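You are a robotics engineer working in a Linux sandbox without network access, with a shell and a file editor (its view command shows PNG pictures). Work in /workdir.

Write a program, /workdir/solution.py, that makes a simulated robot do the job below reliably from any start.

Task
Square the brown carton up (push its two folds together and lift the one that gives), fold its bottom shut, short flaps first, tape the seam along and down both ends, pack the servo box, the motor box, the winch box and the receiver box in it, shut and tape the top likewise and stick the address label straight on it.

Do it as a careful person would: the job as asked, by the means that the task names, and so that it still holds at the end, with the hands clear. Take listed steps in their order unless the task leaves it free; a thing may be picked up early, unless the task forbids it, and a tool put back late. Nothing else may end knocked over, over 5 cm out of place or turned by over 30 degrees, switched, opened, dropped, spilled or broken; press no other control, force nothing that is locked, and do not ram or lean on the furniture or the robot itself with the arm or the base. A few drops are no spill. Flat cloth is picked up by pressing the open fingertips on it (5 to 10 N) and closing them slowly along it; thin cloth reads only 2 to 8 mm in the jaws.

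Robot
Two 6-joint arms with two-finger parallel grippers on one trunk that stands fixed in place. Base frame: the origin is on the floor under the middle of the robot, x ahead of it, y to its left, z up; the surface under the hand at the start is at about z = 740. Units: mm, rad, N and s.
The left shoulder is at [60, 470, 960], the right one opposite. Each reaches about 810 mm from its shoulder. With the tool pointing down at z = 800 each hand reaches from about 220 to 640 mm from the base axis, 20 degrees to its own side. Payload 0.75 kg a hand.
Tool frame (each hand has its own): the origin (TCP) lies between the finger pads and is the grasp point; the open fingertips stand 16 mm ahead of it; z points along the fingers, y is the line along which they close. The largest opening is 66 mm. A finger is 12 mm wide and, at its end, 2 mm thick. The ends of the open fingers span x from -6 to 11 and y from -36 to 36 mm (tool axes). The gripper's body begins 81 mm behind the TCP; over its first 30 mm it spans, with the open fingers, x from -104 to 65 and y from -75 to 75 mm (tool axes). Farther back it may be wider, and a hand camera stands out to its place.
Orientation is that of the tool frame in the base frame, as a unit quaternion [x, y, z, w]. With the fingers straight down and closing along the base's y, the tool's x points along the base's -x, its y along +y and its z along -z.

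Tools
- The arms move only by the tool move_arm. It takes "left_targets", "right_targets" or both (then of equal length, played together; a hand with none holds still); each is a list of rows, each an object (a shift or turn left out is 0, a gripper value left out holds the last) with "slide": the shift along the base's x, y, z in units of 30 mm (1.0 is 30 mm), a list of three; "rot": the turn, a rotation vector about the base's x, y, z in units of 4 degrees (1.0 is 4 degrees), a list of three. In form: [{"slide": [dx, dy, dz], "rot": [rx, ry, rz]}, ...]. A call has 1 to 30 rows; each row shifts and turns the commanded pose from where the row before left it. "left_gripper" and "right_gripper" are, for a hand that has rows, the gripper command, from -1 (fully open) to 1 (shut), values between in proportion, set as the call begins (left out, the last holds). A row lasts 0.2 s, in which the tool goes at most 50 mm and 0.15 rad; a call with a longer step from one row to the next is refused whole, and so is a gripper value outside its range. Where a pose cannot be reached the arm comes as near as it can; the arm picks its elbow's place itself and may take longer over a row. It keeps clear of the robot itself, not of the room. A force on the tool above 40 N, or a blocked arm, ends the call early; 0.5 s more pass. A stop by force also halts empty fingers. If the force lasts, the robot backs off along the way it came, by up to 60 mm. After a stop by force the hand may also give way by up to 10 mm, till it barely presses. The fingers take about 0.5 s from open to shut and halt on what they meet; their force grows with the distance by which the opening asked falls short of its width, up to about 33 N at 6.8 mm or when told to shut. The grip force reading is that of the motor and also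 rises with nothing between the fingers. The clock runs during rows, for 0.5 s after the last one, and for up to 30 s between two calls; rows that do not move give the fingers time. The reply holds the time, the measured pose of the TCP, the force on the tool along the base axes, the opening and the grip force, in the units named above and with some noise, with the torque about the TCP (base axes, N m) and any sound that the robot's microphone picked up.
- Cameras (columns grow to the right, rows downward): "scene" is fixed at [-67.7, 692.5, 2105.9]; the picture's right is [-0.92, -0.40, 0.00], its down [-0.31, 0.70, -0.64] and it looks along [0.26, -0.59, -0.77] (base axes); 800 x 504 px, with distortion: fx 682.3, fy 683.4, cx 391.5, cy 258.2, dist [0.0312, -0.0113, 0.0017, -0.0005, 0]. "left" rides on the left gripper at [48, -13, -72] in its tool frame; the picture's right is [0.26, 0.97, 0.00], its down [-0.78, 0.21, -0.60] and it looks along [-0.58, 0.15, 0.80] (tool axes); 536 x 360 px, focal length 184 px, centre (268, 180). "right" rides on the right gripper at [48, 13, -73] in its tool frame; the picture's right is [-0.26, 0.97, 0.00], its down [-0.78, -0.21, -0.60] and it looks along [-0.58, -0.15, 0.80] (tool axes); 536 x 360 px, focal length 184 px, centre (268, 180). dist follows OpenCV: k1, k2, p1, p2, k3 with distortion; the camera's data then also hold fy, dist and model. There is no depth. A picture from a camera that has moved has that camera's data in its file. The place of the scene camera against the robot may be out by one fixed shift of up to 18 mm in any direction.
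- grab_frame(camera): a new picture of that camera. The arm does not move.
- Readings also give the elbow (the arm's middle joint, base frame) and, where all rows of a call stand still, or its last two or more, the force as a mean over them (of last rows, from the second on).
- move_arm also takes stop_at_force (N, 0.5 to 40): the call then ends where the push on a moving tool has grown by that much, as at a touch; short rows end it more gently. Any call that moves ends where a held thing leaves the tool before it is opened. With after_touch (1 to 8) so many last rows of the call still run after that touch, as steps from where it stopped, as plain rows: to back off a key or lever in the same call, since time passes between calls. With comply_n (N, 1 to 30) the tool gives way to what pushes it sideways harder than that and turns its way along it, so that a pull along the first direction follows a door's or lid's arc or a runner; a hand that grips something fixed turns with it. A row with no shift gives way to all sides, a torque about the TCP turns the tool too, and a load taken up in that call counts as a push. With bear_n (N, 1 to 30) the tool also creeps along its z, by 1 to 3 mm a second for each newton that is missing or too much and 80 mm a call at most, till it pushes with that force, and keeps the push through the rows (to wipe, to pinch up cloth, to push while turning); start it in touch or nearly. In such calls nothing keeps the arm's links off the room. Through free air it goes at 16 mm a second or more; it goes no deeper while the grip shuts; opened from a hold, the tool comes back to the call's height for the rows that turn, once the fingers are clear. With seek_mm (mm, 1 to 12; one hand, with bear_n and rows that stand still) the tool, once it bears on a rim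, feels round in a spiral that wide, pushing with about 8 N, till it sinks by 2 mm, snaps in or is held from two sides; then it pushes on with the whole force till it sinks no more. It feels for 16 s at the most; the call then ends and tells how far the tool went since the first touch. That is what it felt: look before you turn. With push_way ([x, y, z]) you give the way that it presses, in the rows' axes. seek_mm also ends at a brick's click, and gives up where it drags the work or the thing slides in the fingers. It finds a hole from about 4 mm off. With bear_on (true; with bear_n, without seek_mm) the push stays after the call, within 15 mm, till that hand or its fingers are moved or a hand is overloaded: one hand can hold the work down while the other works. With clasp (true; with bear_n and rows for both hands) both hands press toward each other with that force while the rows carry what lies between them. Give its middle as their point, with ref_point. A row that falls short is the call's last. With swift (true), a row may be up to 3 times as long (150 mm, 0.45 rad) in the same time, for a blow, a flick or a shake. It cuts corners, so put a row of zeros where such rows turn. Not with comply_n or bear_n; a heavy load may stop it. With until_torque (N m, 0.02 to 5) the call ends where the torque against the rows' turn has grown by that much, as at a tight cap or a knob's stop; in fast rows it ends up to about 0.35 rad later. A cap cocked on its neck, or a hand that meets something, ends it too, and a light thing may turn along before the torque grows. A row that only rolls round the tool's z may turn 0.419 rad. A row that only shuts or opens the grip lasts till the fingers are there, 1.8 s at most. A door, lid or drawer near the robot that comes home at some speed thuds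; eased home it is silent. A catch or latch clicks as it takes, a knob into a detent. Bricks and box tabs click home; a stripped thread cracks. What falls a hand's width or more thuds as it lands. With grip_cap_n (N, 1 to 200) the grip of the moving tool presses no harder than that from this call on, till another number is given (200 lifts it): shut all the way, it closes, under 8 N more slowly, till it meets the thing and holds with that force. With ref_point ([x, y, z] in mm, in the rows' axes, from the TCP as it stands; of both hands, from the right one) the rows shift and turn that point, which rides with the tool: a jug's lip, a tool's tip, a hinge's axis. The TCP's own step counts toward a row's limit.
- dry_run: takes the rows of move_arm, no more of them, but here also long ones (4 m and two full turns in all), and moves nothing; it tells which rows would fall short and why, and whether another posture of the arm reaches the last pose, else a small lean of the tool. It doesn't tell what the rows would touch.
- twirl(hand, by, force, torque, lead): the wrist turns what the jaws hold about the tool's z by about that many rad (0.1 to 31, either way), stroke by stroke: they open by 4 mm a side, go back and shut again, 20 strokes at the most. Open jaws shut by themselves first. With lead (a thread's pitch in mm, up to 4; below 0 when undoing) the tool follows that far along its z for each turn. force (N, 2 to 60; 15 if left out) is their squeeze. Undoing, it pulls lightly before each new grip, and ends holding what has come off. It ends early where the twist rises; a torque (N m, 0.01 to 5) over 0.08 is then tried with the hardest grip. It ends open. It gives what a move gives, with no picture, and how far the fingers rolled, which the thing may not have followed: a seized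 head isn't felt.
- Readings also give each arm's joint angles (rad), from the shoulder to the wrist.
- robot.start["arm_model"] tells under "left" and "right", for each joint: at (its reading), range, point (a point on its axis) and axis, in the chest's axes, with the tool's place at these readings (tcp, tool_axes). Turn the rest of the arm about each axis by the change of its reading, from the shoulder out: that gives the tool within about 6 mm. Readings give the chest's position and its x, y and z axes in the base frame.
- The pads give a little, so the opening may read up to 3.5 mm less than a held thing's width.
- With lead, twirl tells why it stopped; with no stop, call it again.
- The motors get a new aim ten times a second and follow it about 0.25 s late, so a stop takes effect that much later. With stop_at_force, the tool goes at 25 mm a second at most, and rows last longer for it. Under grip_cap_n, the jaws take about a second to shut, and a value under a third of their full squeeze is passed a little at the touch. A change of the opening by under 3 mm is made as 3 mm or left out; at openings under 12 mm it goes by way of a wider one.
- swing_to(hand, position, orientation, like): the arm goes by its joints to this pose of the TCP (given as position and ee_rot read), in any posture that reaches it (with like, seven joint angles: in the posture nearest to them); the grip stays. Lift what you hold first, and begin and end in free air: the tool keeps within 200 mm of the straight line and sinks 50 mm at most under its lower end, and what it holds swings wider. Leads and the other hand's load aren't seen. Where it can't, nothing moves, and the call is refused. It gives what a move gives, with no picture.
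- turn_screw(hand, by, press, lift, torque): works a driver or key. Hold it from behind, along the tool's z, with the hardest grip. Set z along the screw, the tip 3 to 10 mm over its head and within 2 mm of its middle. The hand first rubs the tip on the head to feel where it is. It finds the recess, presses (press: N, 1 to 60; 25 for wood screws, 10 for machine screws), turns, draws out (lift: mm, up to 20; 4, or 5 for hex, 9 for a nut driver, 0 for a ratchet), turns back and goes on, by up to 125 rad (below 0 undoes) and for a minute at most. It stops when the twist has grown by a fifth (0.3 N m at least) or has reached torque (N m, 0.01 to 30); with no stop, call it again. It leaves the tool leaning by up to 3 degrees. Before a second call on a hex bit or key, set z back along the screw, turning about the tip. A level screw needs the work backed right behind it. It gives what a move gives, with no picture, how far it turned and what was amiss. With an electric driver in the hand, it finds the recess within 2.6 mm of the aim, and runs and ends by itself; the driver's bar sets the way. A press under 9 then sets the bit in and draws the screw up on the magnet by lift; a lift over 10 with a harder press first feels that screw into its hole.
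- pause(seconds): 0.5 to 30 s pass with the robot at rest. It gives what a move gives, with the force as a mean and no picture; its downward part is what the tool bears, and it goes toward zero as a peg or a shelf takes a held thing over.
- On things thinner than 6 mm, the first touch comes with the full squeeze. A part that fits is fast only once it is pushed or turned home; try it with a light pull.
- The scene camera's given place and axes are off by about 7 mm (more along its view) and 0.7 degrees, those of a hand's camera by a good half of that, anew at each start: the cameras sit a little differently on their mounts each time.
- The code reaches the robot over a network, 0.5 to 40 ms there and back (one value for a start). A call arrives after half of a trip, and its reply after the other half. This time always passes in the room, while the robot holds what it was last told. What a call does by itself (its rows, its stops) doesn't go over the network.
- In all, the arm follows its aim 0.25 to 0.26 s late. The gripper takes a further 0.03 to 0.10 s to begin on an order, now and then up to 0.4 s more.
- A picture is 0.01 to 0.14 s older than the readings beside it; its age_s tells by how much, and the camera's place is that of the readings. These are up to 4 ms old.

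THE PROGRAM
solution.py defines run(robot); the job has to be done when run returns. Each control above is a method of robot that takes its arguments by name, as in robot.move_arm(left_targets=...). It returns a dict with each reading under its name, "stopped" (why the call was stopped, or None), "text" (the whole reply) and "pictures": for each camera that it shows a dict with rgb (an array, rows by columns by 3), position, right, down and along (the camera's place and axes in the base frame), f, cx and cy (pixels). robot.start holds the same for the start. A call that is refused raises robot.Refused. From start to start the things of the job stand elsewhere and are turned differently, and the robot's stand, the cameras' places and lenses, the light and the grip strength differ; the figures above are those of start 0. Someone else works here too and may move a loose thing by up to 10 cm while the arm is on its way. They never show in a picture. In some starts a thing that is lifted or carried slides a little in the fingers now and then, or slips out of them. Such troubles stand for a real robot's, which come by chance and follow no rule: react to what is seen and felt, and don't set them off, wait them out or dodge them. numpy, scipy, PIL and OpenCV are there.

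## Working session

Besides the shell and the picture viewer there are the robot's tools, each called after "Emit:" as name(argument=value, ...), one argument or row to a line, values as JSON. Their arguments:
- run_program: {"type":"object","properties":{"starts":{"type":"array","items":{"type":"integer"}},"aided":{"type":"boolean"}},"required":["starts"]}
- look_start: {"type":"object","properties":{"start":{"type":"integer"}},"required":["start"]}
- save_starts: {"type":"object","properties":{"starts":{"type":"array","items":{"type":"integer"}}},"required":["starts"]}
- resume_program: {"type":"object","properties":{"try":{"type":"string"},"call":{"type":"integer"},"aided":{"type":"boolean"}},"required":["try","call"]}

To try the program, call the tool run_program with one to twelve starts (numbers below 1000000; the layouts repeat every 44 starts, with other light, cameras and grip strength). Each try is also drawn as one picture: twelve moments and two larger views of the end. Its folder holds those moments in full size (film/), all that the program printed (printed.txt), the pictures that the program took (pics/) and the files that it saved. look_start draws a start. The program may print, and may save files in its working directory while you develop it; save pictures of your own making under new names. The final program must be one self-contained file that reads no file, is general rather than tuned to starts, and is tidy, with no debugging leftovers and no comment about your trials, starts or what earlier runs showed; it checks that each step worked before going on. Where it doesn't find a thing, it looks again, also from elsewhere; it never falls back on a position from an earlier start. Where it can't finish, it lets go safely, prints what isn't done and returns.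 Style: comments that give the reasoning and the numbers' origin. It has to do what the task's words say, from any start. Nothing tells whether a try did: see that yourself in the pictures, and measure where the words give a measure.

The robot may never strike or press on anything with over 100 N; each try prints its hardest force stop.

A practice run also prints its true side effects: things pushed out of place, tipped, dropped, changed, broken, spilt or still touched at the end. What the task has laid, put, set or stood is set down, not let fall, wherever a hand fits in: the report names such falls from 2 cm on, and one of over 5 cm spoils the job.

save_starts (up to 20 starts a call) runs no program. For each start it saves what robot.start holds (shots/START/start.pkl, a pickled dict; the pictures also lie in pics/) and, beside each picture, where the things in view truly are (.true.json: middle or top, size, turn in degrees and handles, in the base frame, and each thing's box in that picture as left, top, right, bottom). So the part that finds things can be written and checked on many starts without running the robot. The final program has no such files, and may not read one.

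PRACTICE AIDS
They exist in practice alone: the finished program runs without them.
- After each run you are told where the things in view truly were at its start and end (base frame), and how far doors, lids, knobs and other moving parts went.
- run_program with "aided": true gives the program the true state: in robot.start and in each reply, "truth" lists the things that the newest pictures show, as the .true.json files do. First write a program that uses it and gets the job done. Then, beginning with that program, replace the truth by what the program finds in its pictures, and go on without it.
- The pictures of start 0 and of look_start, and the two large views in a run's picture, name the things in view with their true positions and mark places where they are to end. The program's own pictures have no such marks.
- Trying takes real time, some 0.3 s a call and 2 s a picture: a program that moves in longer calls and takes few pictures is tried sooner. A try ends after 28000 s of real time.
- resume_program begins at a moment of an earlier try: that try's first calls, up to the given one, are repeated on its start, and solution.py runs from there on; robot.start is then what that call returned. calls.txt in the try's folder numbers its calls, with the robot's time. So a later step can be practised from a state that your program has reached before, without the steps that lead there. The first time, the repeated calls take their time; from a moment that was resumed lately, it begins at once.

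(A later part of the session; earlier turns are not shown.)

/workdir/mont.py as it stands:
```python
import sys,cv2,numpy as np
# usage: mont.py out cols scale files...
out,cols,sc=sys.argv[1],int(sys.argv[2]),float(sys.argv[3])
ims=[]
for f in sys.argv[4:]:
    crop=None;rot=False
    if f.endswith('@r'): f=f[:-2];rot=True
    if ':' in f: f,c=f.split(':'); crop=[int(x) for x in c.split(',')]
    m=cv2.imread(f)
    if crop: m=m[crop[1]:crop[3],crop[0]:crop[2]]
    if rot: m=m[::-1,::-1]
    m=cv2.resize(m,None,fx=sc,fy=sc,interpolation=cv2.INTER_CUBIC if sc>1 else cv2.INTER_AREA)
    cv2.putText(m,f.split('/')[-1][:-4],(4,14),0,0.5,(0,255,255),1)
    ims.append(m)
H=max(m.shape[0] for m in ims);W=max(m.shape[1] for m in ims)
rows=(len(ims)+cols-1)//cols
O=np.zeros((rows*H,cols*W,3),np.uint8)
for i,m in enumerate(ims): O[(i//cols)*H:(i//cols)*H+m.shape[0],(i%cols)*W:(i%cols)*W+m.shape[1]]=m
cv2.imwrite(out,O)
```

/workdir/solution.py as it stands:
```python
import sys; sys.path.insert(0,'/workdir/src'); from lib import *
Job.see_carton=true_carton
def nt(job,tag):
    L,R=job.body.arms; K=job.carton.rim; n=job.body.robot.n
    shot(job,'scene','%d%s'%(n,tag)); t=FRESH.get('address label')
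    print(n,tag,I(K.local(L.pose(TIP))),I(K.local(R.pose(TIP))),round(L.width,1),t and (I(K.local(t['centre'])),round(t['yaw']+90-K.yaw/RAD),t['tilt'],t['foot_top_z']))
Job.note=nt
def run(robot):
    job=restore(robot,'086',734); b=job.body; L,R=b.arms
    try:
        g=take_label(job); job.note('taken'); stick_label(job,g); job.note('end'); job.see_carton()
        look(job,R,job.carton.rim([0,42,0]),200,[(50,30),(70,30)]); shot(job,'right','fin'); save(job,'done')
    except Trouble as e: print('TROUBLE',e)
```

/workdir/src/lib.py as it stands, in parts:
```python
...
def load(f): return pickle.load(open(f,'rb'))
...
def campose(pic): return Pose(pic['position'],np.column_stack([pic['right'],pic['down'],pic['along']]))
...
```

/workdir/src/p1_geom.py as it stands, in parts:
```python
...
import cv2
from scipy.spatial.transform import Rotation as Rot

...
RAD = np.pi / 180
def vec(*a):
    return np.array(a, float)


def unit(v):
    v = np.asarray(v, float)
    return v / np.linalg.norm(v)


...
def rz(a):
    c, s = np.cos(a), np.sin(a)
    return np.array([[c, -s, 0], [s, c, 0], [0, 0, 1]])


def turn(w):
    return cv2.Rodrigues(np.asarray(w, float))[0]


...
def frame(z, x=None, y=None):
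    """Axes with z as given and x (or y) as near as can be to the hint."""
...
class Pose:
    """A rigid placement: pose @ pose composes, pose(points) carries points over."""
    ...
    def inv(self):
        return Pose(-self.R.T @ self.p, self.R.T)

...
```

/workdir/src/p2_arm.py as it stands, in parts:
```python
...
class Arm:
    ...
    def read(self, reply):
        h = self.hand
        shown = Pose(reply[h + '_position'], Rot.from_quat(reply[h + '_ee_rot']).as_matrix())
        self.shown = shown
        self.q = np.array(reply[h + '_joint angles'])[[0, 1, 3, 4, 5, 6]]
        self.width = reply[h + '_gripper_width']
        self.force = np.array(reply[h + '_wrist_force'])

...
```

View /workdir/v/a.png

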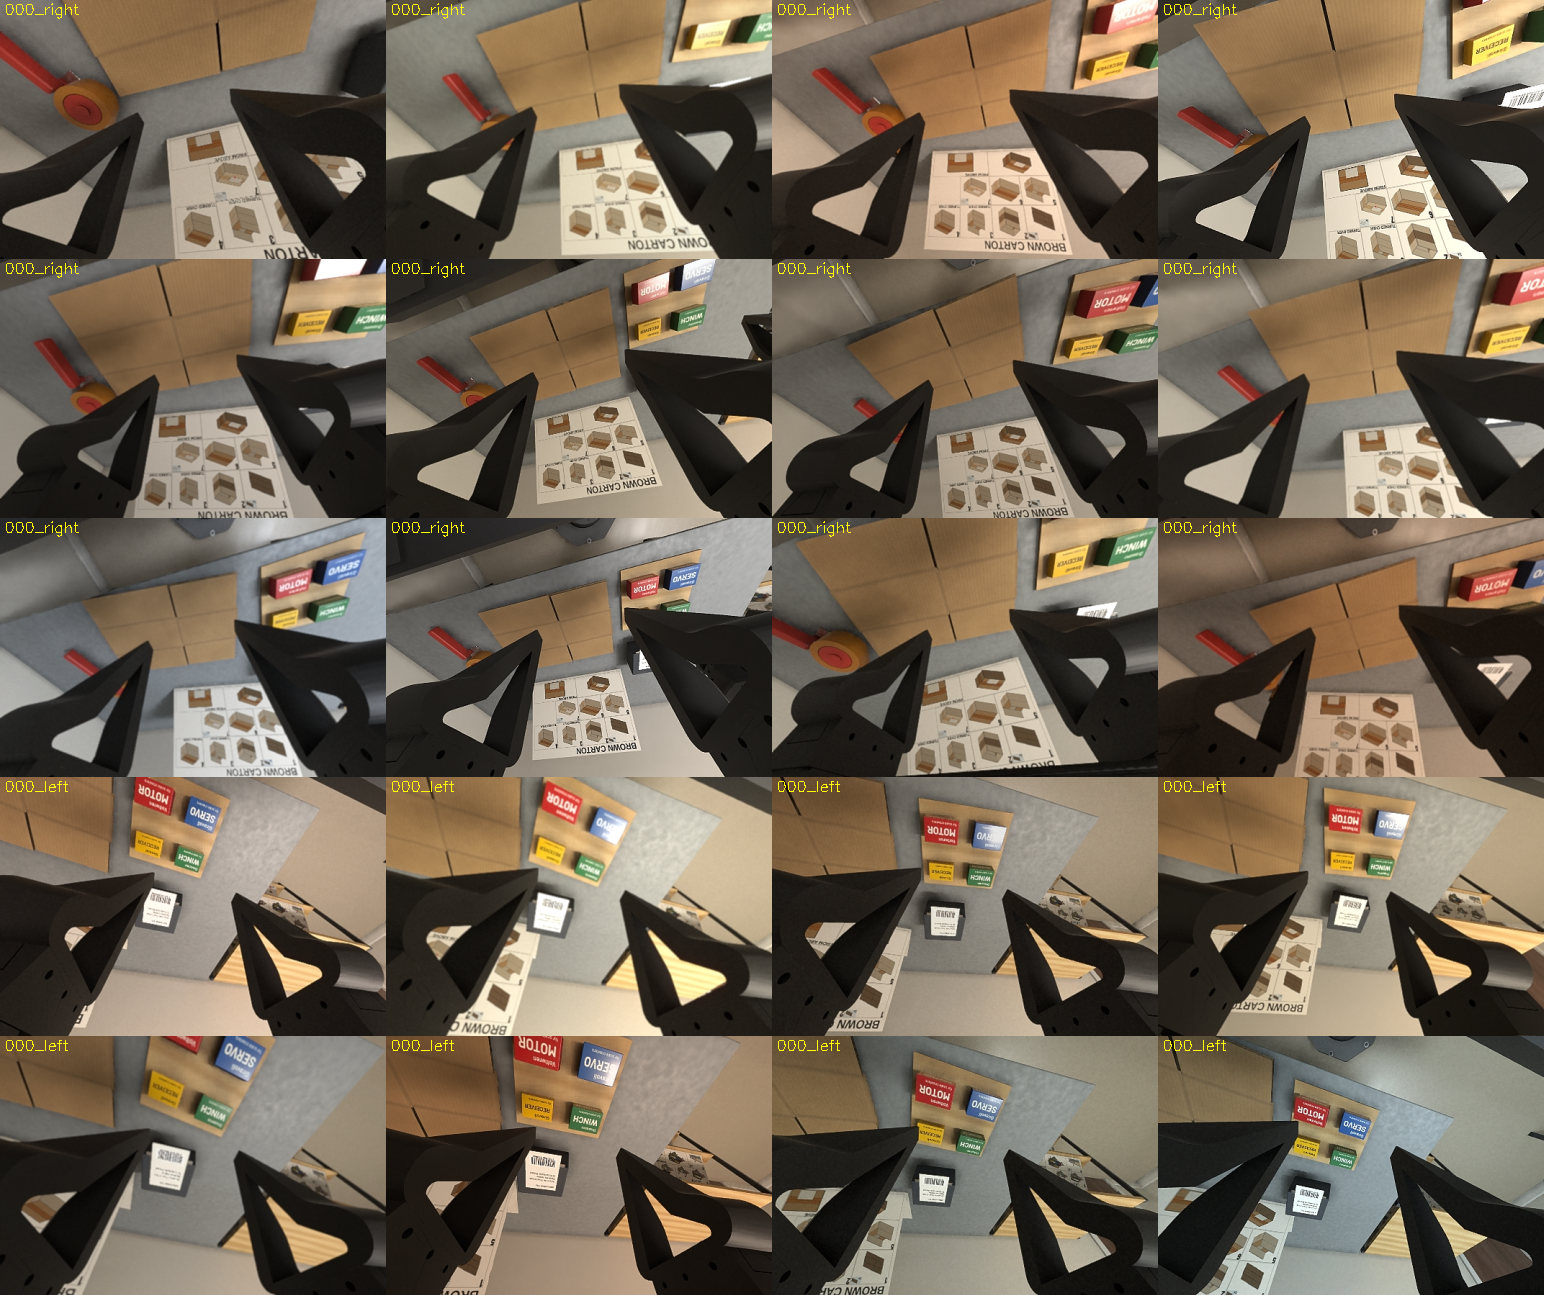

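```bash
cd /workdir
cat > m1.py <<'E'
import sys; sys.path.insert(0,'src'); from lib import *
M=[]
for i in range(20):
    s=load(f'shots/{i}/start.pkl')
    for h in SIDE:
        T=Pose(s[h+'_position'],Rot.from_quat(s[h+'_ee_rot']).as_matrix()); m=T.inv()@campose(s['pictures'][h])
        M.append(np.r_[m.p,m.R[:,0],m.R[:,2]])
    if i<20: print(i,I(s['left_position']),I(s['right_position']),end=' | ')
M=np.array(M).reshape(20,2,9); np.set_printoptions(precision=4)
print(); print(M.mean(0)); print(M.std(0)); print(s['pictures']['scene'].keys(), s.keys())
# mean finger images
for h in SIDE:
    ims=[cv2.imread(f'shots/{i}/pics/000_{h}.png') for i in range(20)]
a=[cv2.imread(f) for f in sorted(_g.glob('runs/006_start1/c_right_*.png'))] if 0 else None
import glob
for st in (1,5):
  for h in SIDE:
    a=np.array([cv2.imread(f) for f in sorted(glob.glob(f'runs/006_start{st}/c_{h}_*.png'))])
    m=np.percentile(a,75,axis=0); cv2.imwrite(f'v/f{st}{h}.png',255*(m/255)**0.6)
E
python3 m1.py; python3 mont.py v/a.png 2 1.5 v/f1left.png v/f1right.png v/f5left.png v/f5right.png
```

```text
0 [353,33,1031] [438,-391,982] | 1 [337,109,1021] [360,-213,1032] | 2 [342,93,1019] [355,-222,1030] | 3 [316,160,1039] [341,-93,980] | 4 [383,168,982] [332,-122,996] | 5 [346,74,984] [302,-186,1085] | 6 [360,212,997] [341,-94,995] | 7 [335,115,1018] [354,-222,986] | 8 [338,106,1024] [324,-144,1032] | 9 [344,84,992] [269,-109,1077] | 10 [289,32,1046] [359,-214,992] | 11 [321,724,1051] [329,-131,992] | 12 [334,120,1052] [323,-145,1005] | 13 [383,168,975] [315,-161,1082] | 14 [414,289,1001] [342,-90,992] | 15 [335,115,994] [316,-159,1042] | 16 [357,219,1041] [277,-85,1061] | 17 [345,83,1011] [392,-305,1005] | 18 [274,95,1071] [430,-275,979] | 19 [289,32,1070] [463,-381,1032] | 
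[[ 48.2234 -12.7389 -73.3415   0.2559   0.9667  -0.0003  -0.577    0.153    0.8023]
 [ 48.4254  12.7783 -72.0305  -0.2566   0.9665   0.0001  -0.5771  -0.1533   0.8021]]
[[0.54   0.6023 0.1916 0.0011 0.0003 0.0012 0.0009 0.0014 0.0007]
 [0.4259 0.4448 0.2148 0.0008 0.0002 0.0014 0.0007 0.0011 0.0005]]
dict_keys(['position', 'right', 'down', 'along', 'f', 'cx', 'cy', 'fy', 'dist', 'model', 'age_s', 'rgb']) dict_keys(['stopped', 'text', 'time_s', 'left_position', 'left_ee_rot', 'left_wrist_force', 'left_ft_torque', 'left_gripper_width', 'left_gripper_force', 'left_joint angles', 'left_elbow', 'right_position', 'right_ee_rot', 'right_wrist_force', 'right_ft_torque', 'right_gripper_width', 'right_gripper_force', 'right_joint angles', 'right_elbow', 'chest position', 'chest axes', 'pictures', 'arm_model'])[ WARN:0@0.648] global loadsave.cpp:1063 imwrite_ Unsupported depth image for selected encoder is fallbacked to CV_8U.
```

View /workdir/v/a.png

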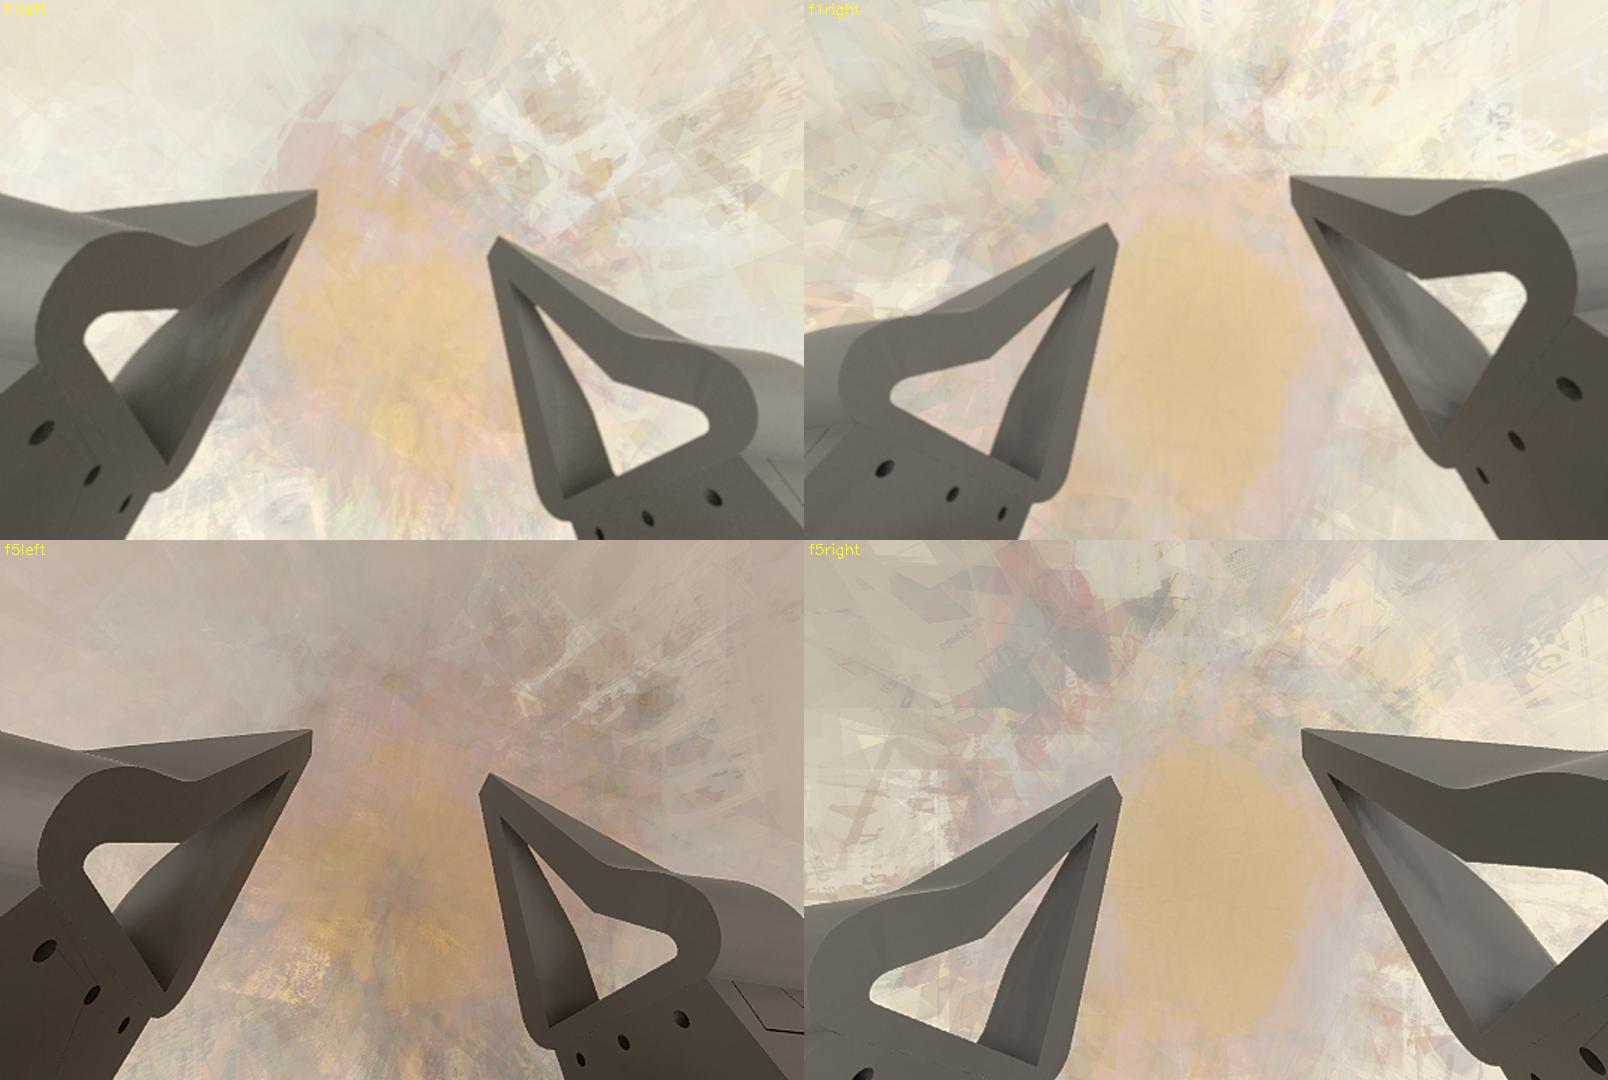

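```bash
cd /workdir; cat > src/p5_eye.py <<'E'

# ---------------------------------------------------------------- seeing

# Colours as red, green and blue, where the grey table has 1 in each.
PAINTS = {'table': (1, 1, 1), 'card': (1.35, 1.0, 0.62), 'wood': (1.7, 1.35, 0.85), 'dark': (0.3, 0.3, 0.3),
          'white': (1.8, 1.8, 1.8), 'orange': (1.35, 0.72, 0.22), 'red': (1.35, 0.4, 0.35), 'blue': (0.5, 0.8, 1.35),
          'green': (0.4, 0.9, 0.5), 'yellow': (1.7, 1.3, 0.3)}
PAINT = {name: k for k, name in enumerate(PAINTS)}
# Brightness and two colour differences. Shadows on grey change the first alone.
CHANNELS = np.array([[1 / 3, 1 / 3, 1 / 3], [1, -1, 0], [0, 1, -1]])
LOOKS = np.array(list(PAINTS.values())) @ CHANNELS.T


def nudge(x):
    """A small motion from three shifts in mm and three turns in degrees."""
    return Pose(x[:3], turn(x[3:6] * RAD))


class Unknown:
    """Numbers that the pictures are to tell; each begins at 0 and may be off by about its spread."""

    def __init__(self, spread):
        self.spread = np.array(spread, float)
        self.x = np.zeros(len(self.spread))

    def varied(self, function):
        """What the function gives with each free number raised by a little, in turn."""
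        found = []
        for k in np.flatnonzero(self.spread):
            self.x[k] += LITTLE
            found.append(function())
            self.x[k] -= LITTLE
        return found


LITTLE = 0.01


class Solid:
    """A convex body of one colour."""

    def __init__(self, corners, paint):
        self.corners, self.paint = np.array(corners, float), PAINT[paint]
        planes = ConvexHull(self.corners).equations
        self.planes = planes[np.unique(planes.round(3) + 0.0, axis=0, return_index=True)[1]]
        on = np.abs(self.corners @ self.planes[:, :3].T + self.planes[:, 3]) < 0.02
        self.edges = np.array([self.corners[[i, j]] for i in range(len(on)) for j in range(i) if (on[i] & on[j]).sum() > 1])


def cuboid(low, high, paint):
    return Solid(list(product(*zip(low, high))), paint)


class Thing(Unknown):
    """Solids that move as one, about a first guess of their pose."""

    def __init__(self, solids, guess, spread=(0,) * 6):
        super().__init__(spread)
        self.solids, self.guess = solids, guess

    @property
    def pose(self):
        return Pose(self.guess.p + self.x[:3], turn(self.x[3:6] * RAD) @ self.guess.R)

    def poses(self):
        return [self.pose] * len(self.solids)


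def stacked(things):
    """Axes and places of all the things' solids."""
    poses = [pose for thing in things for pose in thing.poses()]
    return np.array([pose.R for pose in poses]), np.array([pose.p for pose in poses])


class View:
    """A picture without distortion or colour cast. `camera` gives its pose from the `unknowns`."""

    def __init__(self, picture, grey, camera, unknowns=()):
        rgb = np.asarray(picture['rgb'], np.float32)
        self.f, self.centre = picture['f'], vec(picture['cx'], picture['cy'])
        if picture.get('dist') is not None:
            ideal, real = ([[self.f, 0, self.centre[0]], [0, fy, self.centre[1]], [0, 0, 1]] for fy in (self.f, picture['fy']))
            rgb = cv2.undistort(rgb, np.array(real), np.array(picture['dist'], float), None, np.array(ideal))
        self.image = (rgb / grey @ CHANNELS.T).astype(np.float32)
        self.camera, self.unknowns = camera, list(unknowns)
        self.clear = np.zeros(rgb.shape[:2], np.float32)      # 0 where the robot is in the way
        self.clear[3:-3, 3:-3] = 1

    def pixels(self, points, camera=None):
        local = (camera or self.camera()).local(points)
        return self.f * local[..., :2] / np.maximum(local[..., 2:], 1) + self.centre

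    def hide(self, points, grow=0):
        """Leaves out the outline round these points."""
        outline = cv2.convexHull(np.clip(self.pixels(points), -5000, 5000).round().astype(np.int32))
        cv2.fillConvexPoly(self.clear, outline, 0)
        cv2.polylines(self.clear, [outline], True, 0, 2 * grow + 1)

    def hide_balls(self, balls):
        camera = self.camera()
        ring = np.array([rz(a)[0] for a in np.arange(8) * np.pi / 4]) * 1.1
        for *middle, radius in balls[camera.local(balls[:, :3])[:, 2] > balls[:, 3]]:
            self.hide(middle + ring @ frame(middle - camera.p, x=camera.R[:, 0]).T * (radius + 3))

    def cast(self, things, pixels):
        """Depth, solid (or -1) and face normal of what shows at these pixels."""
        camera = self.camera()
        rays = np.column_stack([(pixels - self.centre) / self.f, np.ones(len(pixels))]) @ camera.R.T
        depth, which, normal = np.full(len(rays), np.inf), np.full(len(rays), -1), np.zeros((len(rays), 3))
        solids = [pair for thing in things for pair in zip(thing.solids, thing.poses())]
        for k, (solid, pose) in enumerate(solids):
            normals = solid.planes[:, :3] @ pose.R.T
            slope = normals @ rays.T + 1e-12
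            t = -(solid.planes[:, 3] + normals @ (camera.p - pose.p))[:, None] / slope
            entries = np.where(slope < 0, t, -np.inf)
            entry = entries.max(0)
            hit = (entry > 0) & (entry < depth) & (entry < np.where(slope > 0, t, np.inf).min(0))
            depth[hit], which[hit], normal[hit] = entry[hit], k, normals[entries[:, hit].argmax(0)]
        return depth, which, normal


def sampled(image, pixels):
    """The image between its pixels; 0 outside."""
    flat = np.clip(pixels.reshape(-1, 2), -9, 2000).astype(np.float32)
    flat = np.resize(flat, (len(flat) // 1000 + 1, 1000, 2))
    values = cv2.remap(image, flat, None, cv2.INTER_LINEAR).reshape(-1, *image.shape[2:])
    return values[:pixels[..., 0].size].reshape(pixels.shape[:-1] + image.shape[2:])


class Edges:
    """Points on those edges of the things that should show in a view, and how the picture changes across them."""

    def __init__(self, view, things, sought, reach):
        self.view, camera = view, view.camera()
        solids = [solid for thing in things for solid in thing.solids]
        self.owner = np.array([k for k, thing in enumerate(things) for _ in thing.solids])
        R, p = stacked(things)
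        index = np.concatenate([[k] * len(s.edges) for k, s in enumerate(solids) if things[self.owner[k]] in sought])
        ends = np.concatenate([s.edges for k, s in enumerate(solids) if things[self.owner[k]] in sought])
        # A point for every 6 pixels of an edge, but no nearer together than 4 mm.
        world = ends @ R[index].transpose(0, 2, 1) + p[index, None]
        apart_px = np.linalg.norm(np.diff(view.pixels(world), axis=1)[:, 0], axis=1)
        counts = np.minimum(apart_px / 6, np.linalg.norm(ends[:, 1] - ends[:, 0], axis=1) / 4).round().astype(int)
        edge = np.repeat(np.arange(len(ends)), counts)
        part = (np.arange(len(edge)) - np.repeat(np.cumsum(counts) - counts, counts) + 0.5) / counts[edge]
        self.solid, self.local = index[edge], ends[edge, 0] + part[:, None] * (ends[edge, 1] - ends[edge, 0])
        points = self.points(R, p)
        self.at, self.depth = view.pixels(points), camera.local(points)[:, 2]
        along = view.pixels(points + 0.01 * (world[edge, 1] - world[edge, 0])) - self.at
        self.across = along[:, ::-1] * (1, -1) / (np.linalg.norm(along, axis=1, keepdims=True) + 1e-9)
        self.keep((self.depth > 20) & (sampled(view.clear, self.at) > 0.99))

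        # What lies on either side tells whether an edge shows, and as a change of colour or of shade alone.
        here, a, b = (view.cast(things, self.at + side * self.across) for side in (0, -1.2, 1.2))
        paints = np.array([solid.paint for solid in solids] + [PAINT['table']])
        self.change = LOOKS[paints[b[1]]] - LOOKS[paints[a[1]]]
        self.change[np.abs(self.change[:, 1:]).sum(1) > 0.3, 0] = 0
        self.plain = ~self.change.any(1)
        stepped = np.abs(np.minimum(a[0], 5000) - np.minimum(b[0], 5000)) > 15 + 0.05 * self.depth
        creased = (a[1] >= 0) & (b[1] >= 0) & (((a[2] * b[2]).sum(1) < 0.7) | stepped)
        self.keep((here[0] > self.depth - 2) & (~self.plain | creased & (reach < 8)))

        self.offsets = np.arange(-reach, reach + 1.0)
        line = self.at[:, None] + np.arange(-reach - 2, reach + 3)[:, None] * self.across[:, None]
        beside = self.across[:, None, ::-1] * (1.5, -1.5)
        profile = sum(sampled(view.image, line + k * beside) for k in (-1, 0, 1)) / 3
        slope = (profile[:, 3:-1] - profile[:, 1:-3] + (profile[:, 4:] - profile[:, :-4]) / 2) / 1.5
        light = np.clip((profile[:, 4:, 0] + profile[:, :-4, 0]) / 2, 0.35, 1.0)
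        expected = self.change / ((self.change ** 2).sum(1, keepdims=True) + 1e-9)
        self.strength = np.where(self.plain[:, None], np.abs(slope[..., 0]) * 2, (slope @ expected[..., None])[..., 0]) / light
        clear = sampled(view.clear, line)
        self.strength *= (clear[:, 4:] > 0.99) & (clear[:, :-4] > 0.99)

    def keep(self, wanted):
        for name in ('solid', 'local', 'at', 'depth', 'across', 'change', 'plain'):
            if hasattr(self, name):
                setattr(self, name, getattr(self, name)[wanted])

    def points(self, R, p):
        return (R[self.solid] @ self.local[..., None])[..., 0] + p[self.solid]

    def place(self, R, p, camera):
        """How far across each point has moved since the picture was read."""
        return ((self.view.pixels(self.points(R, p), camera) - self.at) * self.across).sum(1)

    def match(self, place, width):
        """How far each point is from the likeliest edge within about `width` pixels, and how distinct that edge is."""
        before, peak, after = self.strength[:, :-2], self.strength[:, 1:-1], self.strength[:, 2:]
        miss = self.offsets[1:-1] + 0.5 * (before - after) / np.minimum(before + after - 2 * peak, -1e-6) - place[:, None]
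        distinct = np.clip((peak - 0.12) / 0.35, 0, 1) * (peak >= before) * (peak > after)
        trust = distinct / (1 + (miss / width) ** 2) ** 2
        best = np.arange(len(miss)), (trust * np.sqrt(np.clip(peak, 0, 1))).argmax(1)
        return np.where(trust[best] > 0, miss[best], 0), trust[best]


def fit(views, things, sought, widths=(8, 4, 2, 1.2)):
    """Moves the sought things and the views' unknowns till the edges match, looking ever less far (pixels).

    Gives for each sought thing how many of its colour edges' points should show, and what part of them does.
    """
    unknowns = list({id(u): u for u in [*sought, *(u for view in views for u in view.unknowns)]}.values())
    free = [(u, k) for u in unknowns for k in np.flatnonzero(u.spread)]
    columns = {id(u): [j for j, (owner, _) in enumerate(free) if owner is u] for u in unknowns}
    prior = np.array([u.spread[k] ** -2 for u, k in free])
    for width in widths:
        edges = [Edges(view, things, sought, int(2 * width + 2)) for view in views]
        for _ in range(4):
            normal, pull = np.diag(prior), -prior * [u.x[k] for u, k in free]
            R, p = stacked(things)
            moved = [pair for thing in sought for pair in thing.varied(lambda: stacked(things))]
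            for edge in edges:
                view, camera = edge.view, edge.view.camera()
                place = edge.place(R, p, camera)
                miss, trust = edge.match(place, width)
                cameras = [c for u in view.unknowns for c in u.varied(view.camera)]
                J = (np.array([edge.place(*pair, camera) for pair in moved] + [edge.place(R, p, c) for c in cameras]) - place) / LITTLE
                # Neighbouring points err alike, and the shapes are true to about a millimetre.
                weight = trust * np.where(edge.plain, 0.3, 1) / (0.5 + width + (1.5 * view.f / edge.depth) ** 2) / 2
                own = [j for u in [*sought, *view.unknowns] for j in columns[id(u)]]
                normal[np.ix_(own, own)] += J * weight @ J.T
                pull[own] += J @ (weight * miss)
            for (u, k), step in zip(free, np.linalg.solve(normal, pull)):
                u.x[k] += step
    R, p = stacked(things)
    tally = np.zeros((len(things), 2))
    for edge in edges:
        trust = edge.match(edge.place(R, p, edge.view.camera()), 2 + edge.view.f / edge.depth[:, None])[1]
        np.add.at(tally, edge.owner[edge.solid], np.column_stack([~edge.plain, (trust > 0.25) & ~edge.plain]))
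    return [(shown, found / max(shown, 1)) for shown, found in (tally[things.index(thing)] for thing in sought)]
E
sed -i 's/^from scipy.spatial.transform import Rotation as Rot/from scipy.spatial import ConvexHull\nfrom scipy.spatial.transform import Rotation as Rot/' src/p1_geom.py
cat > src/dv.py <<'E'
# drawing helpers for development
def draw(view,things,sought=None,scale=2,width=1.5,crop=None,tag=''):
    rgb=view.image@np.linalg.inv(CHANNELS).T; im=np.clip(rgb*120,0,255)[:,:,::-1].astype('u1').copy()
    im[view.clear==0]=im[view.clear==0]*0.8+vec(40,0,20)
    im=cv2.resize(im,None,fx=scale,fy=scale,interpolation=cv2.INTER_CUBIC)
    e=Edges(view,things,sought or things,5); miss,trust=e.match(np.zeros(len(e.at)),width)
    for a,t,pl in zip(e.at,trust,e.plain):
        c=((255,255,0) if pl else (0,255,0)) if t>.25 else ((255,0,255) if pl else (0,0,255))
        cv2.circle(im,tuple((((a+.5)*scale-.5)*16).astype(int)),14,c,-1,cv2.LINE_AA,4)
    if crop:
        m=(np.median(e.at,0) if len(e.at) else view.centre)*scale; H,W=im.shape[:2]
        x=int(np.clip(m[0]-crop[0]/2,0,max(0,W-crop[0]))); y=int(np.clip(m[1]-crop[1]/2,0,max(0,H-crop[1]))); im=im[y:y+crop[1],x:x+crop[0]].copy()
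    cv2.putText(im,str(tag),(4,14),0,.5,(0,255,255)); return im
def sheet(ims,cols,out='v/a.png'):
    H=max(m.shape[0] for m in ims);W=max(m.shape[1] for m in ims); O=np.zeros(((len(ims)+cols-1)//cols*H,cols*W,3),'u1')
    for i,m in enumerate(ims): O[i//cols*H:i//cols*H+m.shape[0],i%cols*W:i%cols*W+m.shape[1]]=m
    cv2.imwrite(out if out.startswith('/') else '/workdir/'+out,O)
E
echo "exec(compile(open('/workdir/src/dv.py').read(),'dv','exec'),globals())" >> src/lib.py
python3 - <<'E'
import sys; sys.path.insert(0,'src'); from lib import *
a=load('runs/006_start1/c_left_03.pkl'); print(type(a), [type(x) for x in a] if isinstance(a,(tuple,list)) else a.keys())
for x in a:
    if isinstance(x,dict): print(list(x.keys()))
E
cat runs/006_start1/solution.py | head -40
```

```text
<class 'tuple'> [<class 'dict'>, <class 'list'>, <class 'dict'>]
['position', 'right', 'down', 'along', 'f', 'cx', 'cy', 'age_s', 'rgb']
['stopped', 'text', 'time_s', 'left_position', 'left_ee_rot', 'left_wrist_force', 'left_ft_torque', 'left_gripper_width', 'left_gripper_force', 'left_joint angles', 'left_elbow', 'right_position', 'right_ee_rot', 'right_wrist_force', 'right_ft_torque', 'right_gripper_width', 'right_gripper_force', 'right_joint angles', 'right_elbow', 'chest position', 'chest axes', 'truth']
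import sys; sys.path.insert(0,'/workdir/src')
from dev import *
def run(robot):
    d=D(robot); d.say=lambda *a,**k:None
    T={t['name']:t for t in robot.start['truth']}
    pickle.dump(T,open('T0.pkl','wb'))
    c=np.array(T['brown carton']['centre'])
    rng=np.random.default_rng(1)
    for h in ['right','left']:
        o='left' if h=='right' else 'right'
        d.swing(o,[200,650*SIDE[o],1100],rz(SIDE[o]*0.9)@DOWN)
        k=0
        while k<24:
            at=c+([0,-85,0] if h=='right' else [-20,110,0])+rng.normal(0,25,3)*[1,1,0]
            cam=at+[rng.uniform(-250,100),rng.uniform(-280,280),rng.uniform(230,400)]
            al=unit(at-cam); R=frame(al,x=[0.01,1,0.02])@rz(rng.uniform(0,6.28))@rx(np.radians(15))@camR(h).T
            p=cam-R@camP(h); q=ik(h,p,R,d.q(h))
            if q is None or p[2]<930 or p[0]<230 or p[0]>c[0]+150 or R[2,2]>-0.1 or abs(q[3])>1.8 or fk(h,q)[3][0]<150: continue
            try: d.swing(h,p,R,q)
            except robot.Refused as e: print(e); continue
            d.shot(h,f'c_{h}_{k:02d}'); k+=1
        d.swing(h,[200,650*SIDE[h],1100],rz(SIDE[h]*0.9)@DOWN)
    d.shot('scene','sc')
```

```bash
cd /workdir; cat > m2.py <<'E'
import sys; sys.path.insert(0,'src'); from lib import *
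from scipy.optimize import least_squares
def M0(h):
    s=-SIDE[h]; return Pose((48.3,12.75*s,-72.6),frame((-0.577,-0.1531*s,0.8022),x=(-0.2563*s,0.9666,0)))
def corners(g,s,w=66):
    a0,a1,y0,y1,zt,b0,b1,c0,c1=g
    return np.array([(x,s*(w/2+y),zt) for x in (a0,a1) for y in (y0,y1)]+[(x,s*(w/2+y),-30) for x in (b0,b1) for y in (c0,c1)])
g=vec(-4,8,0,2.5,16,-14,18,3,24); g0=g.copy()
V=[]
for i in range(20):
    s=load(f'shots/{i}/start.pkl')
    for h in SIDE:
        u=Unknown([2.5]*3+[.25]*3); pic=s['pictures'][h]
        v=View(pic,np.full(3,np.percentile(pic['rgb'],60)),(lambda u=u,h=h:M0(h)@nudge(u.x)),[u]); v.h=h; V.append(v)
for it in range(4):
    F=Thing([Solid(corners(g,s),'dark') for s in (1,-1)],Pose())
    D=[]
    for v in V:
        fit([v],[F],[F],(12,6,3,1.5) if it<2 else (3,1.5))
        e=Edges(v,[F],[F],[10,6,4,4][it]); miss,trust=e.match(np.zeros(len(e.at)),[5,3,2,1.5][it])
        rows=[]
        for k in np.flatnonzero((trust>.2)&(e.local[:,2]>-26)):
            C=corners(g,(1,-1)[e.solid[k]])
            i,j=min(((i,j) for i in range(8) for j in range(i)),key=lambda ij:np.linalg.norm(np.cross(e.local[k]-C[ij[0]],unit(C[ij[1]]-C[ij[0]]))))
            rows.append((e.solid[k]*8+i,e.solid[k]*8+j,*(e.at[k]+miss[k]*e.across[k])))
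        D.append(np.array(rows))
    def res(p):
        C=np.vstack([corners(p[:9],s) for s in (1,-1)]); out=[(p[:9]-g0)/vec(2,2,.3,1,.1,9,9,9,9)]
        for n,(v,d) in enumerate(zip(V,D)):
            x=p[9+6*n:15+6*n]; P=v.pixels(C,M0(v.h)@nudge(x)); a,b=P[d[:,0].astype(int)],P[d[:,1].astype(int)]
            t=(b-a)/np.linalg.norm(b-a,axis=1)[:,None]; r=(d[:,2]-a[:,0])*t[:,1]-(d[:,3]-a[:,1])*t[:,0]
            out+=[np.sign(r)*np.sqrt(2*np.log1p(r*r/.5)*.5),x/v.unknowns[0].spread]
        return np.concatenate(out)
    r=least_squares(res,np.r_[g,np.concatenate([v.unknowns[0].x for v in V])],max_nfev=8); g=r.x[:9]
    for n,v in enumerate(V): v.unknowns[0].x[:]=r.x[9+6*n:15+6*n]
    np.set_printoptions(precision=2); print(g,np.sqrt(np.mean(r.fun**2)),len(r.fun))
X_=r.x[9:].reshape(20,2,6); print(X_.mean(0),X_.std(0)); print(X_[[1,5]])
F=Thing([Solid(corners(g,s),'dark') for s in (1,-1)],Pose())
sheet([draw(v,[F],scale=1.5) for v in V[:4]],2)
E
time python3 m2.py
```

```text
[ -2.4    7.58  -0.01   1.57  15.99 -18.28  17.15   4.22  20.73] 0.5444364818921495 2340
[ -2.3    7.95  -0.01   0.27  16.   -18.2   16.67   4.22  21.82] 0.5405198023431806 2714
[ -2.31   8.     0.03   0.05  16.   -18.2   16.63   4.24  21.95] 0.47073283645645075 2931
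[ -2.4    8.01   0.05   0.05  15.99 -17.96  16.68   4.15  21.91] 0.4184278475149373 5783
[[ 0.48 -0.12  0.41  0.08 -0.04 -0.02]
 [-0.12  0.23 -0.1  -0.03  0.08  0.08]] [[2.02 2.26 2.98 0.13 0.1  0.24]
 [2.37 3.16 3.9  0.11 0.11 0.19]]
[[[-1.69  1.01 -0.51 -0.01  0.01 -0.13]
  [ 2.55  5.51  0.15 -0.13  0.11 -0.03]]

 [[ 0.96  2.34 -3.63 -0.08 -0.11  0.22]
  [ 0.09  0.5   3.7  -0.03  0.08 -0.06]]]
real	0m31.014s
user	0m37.527s
sys	0m0.256s
```

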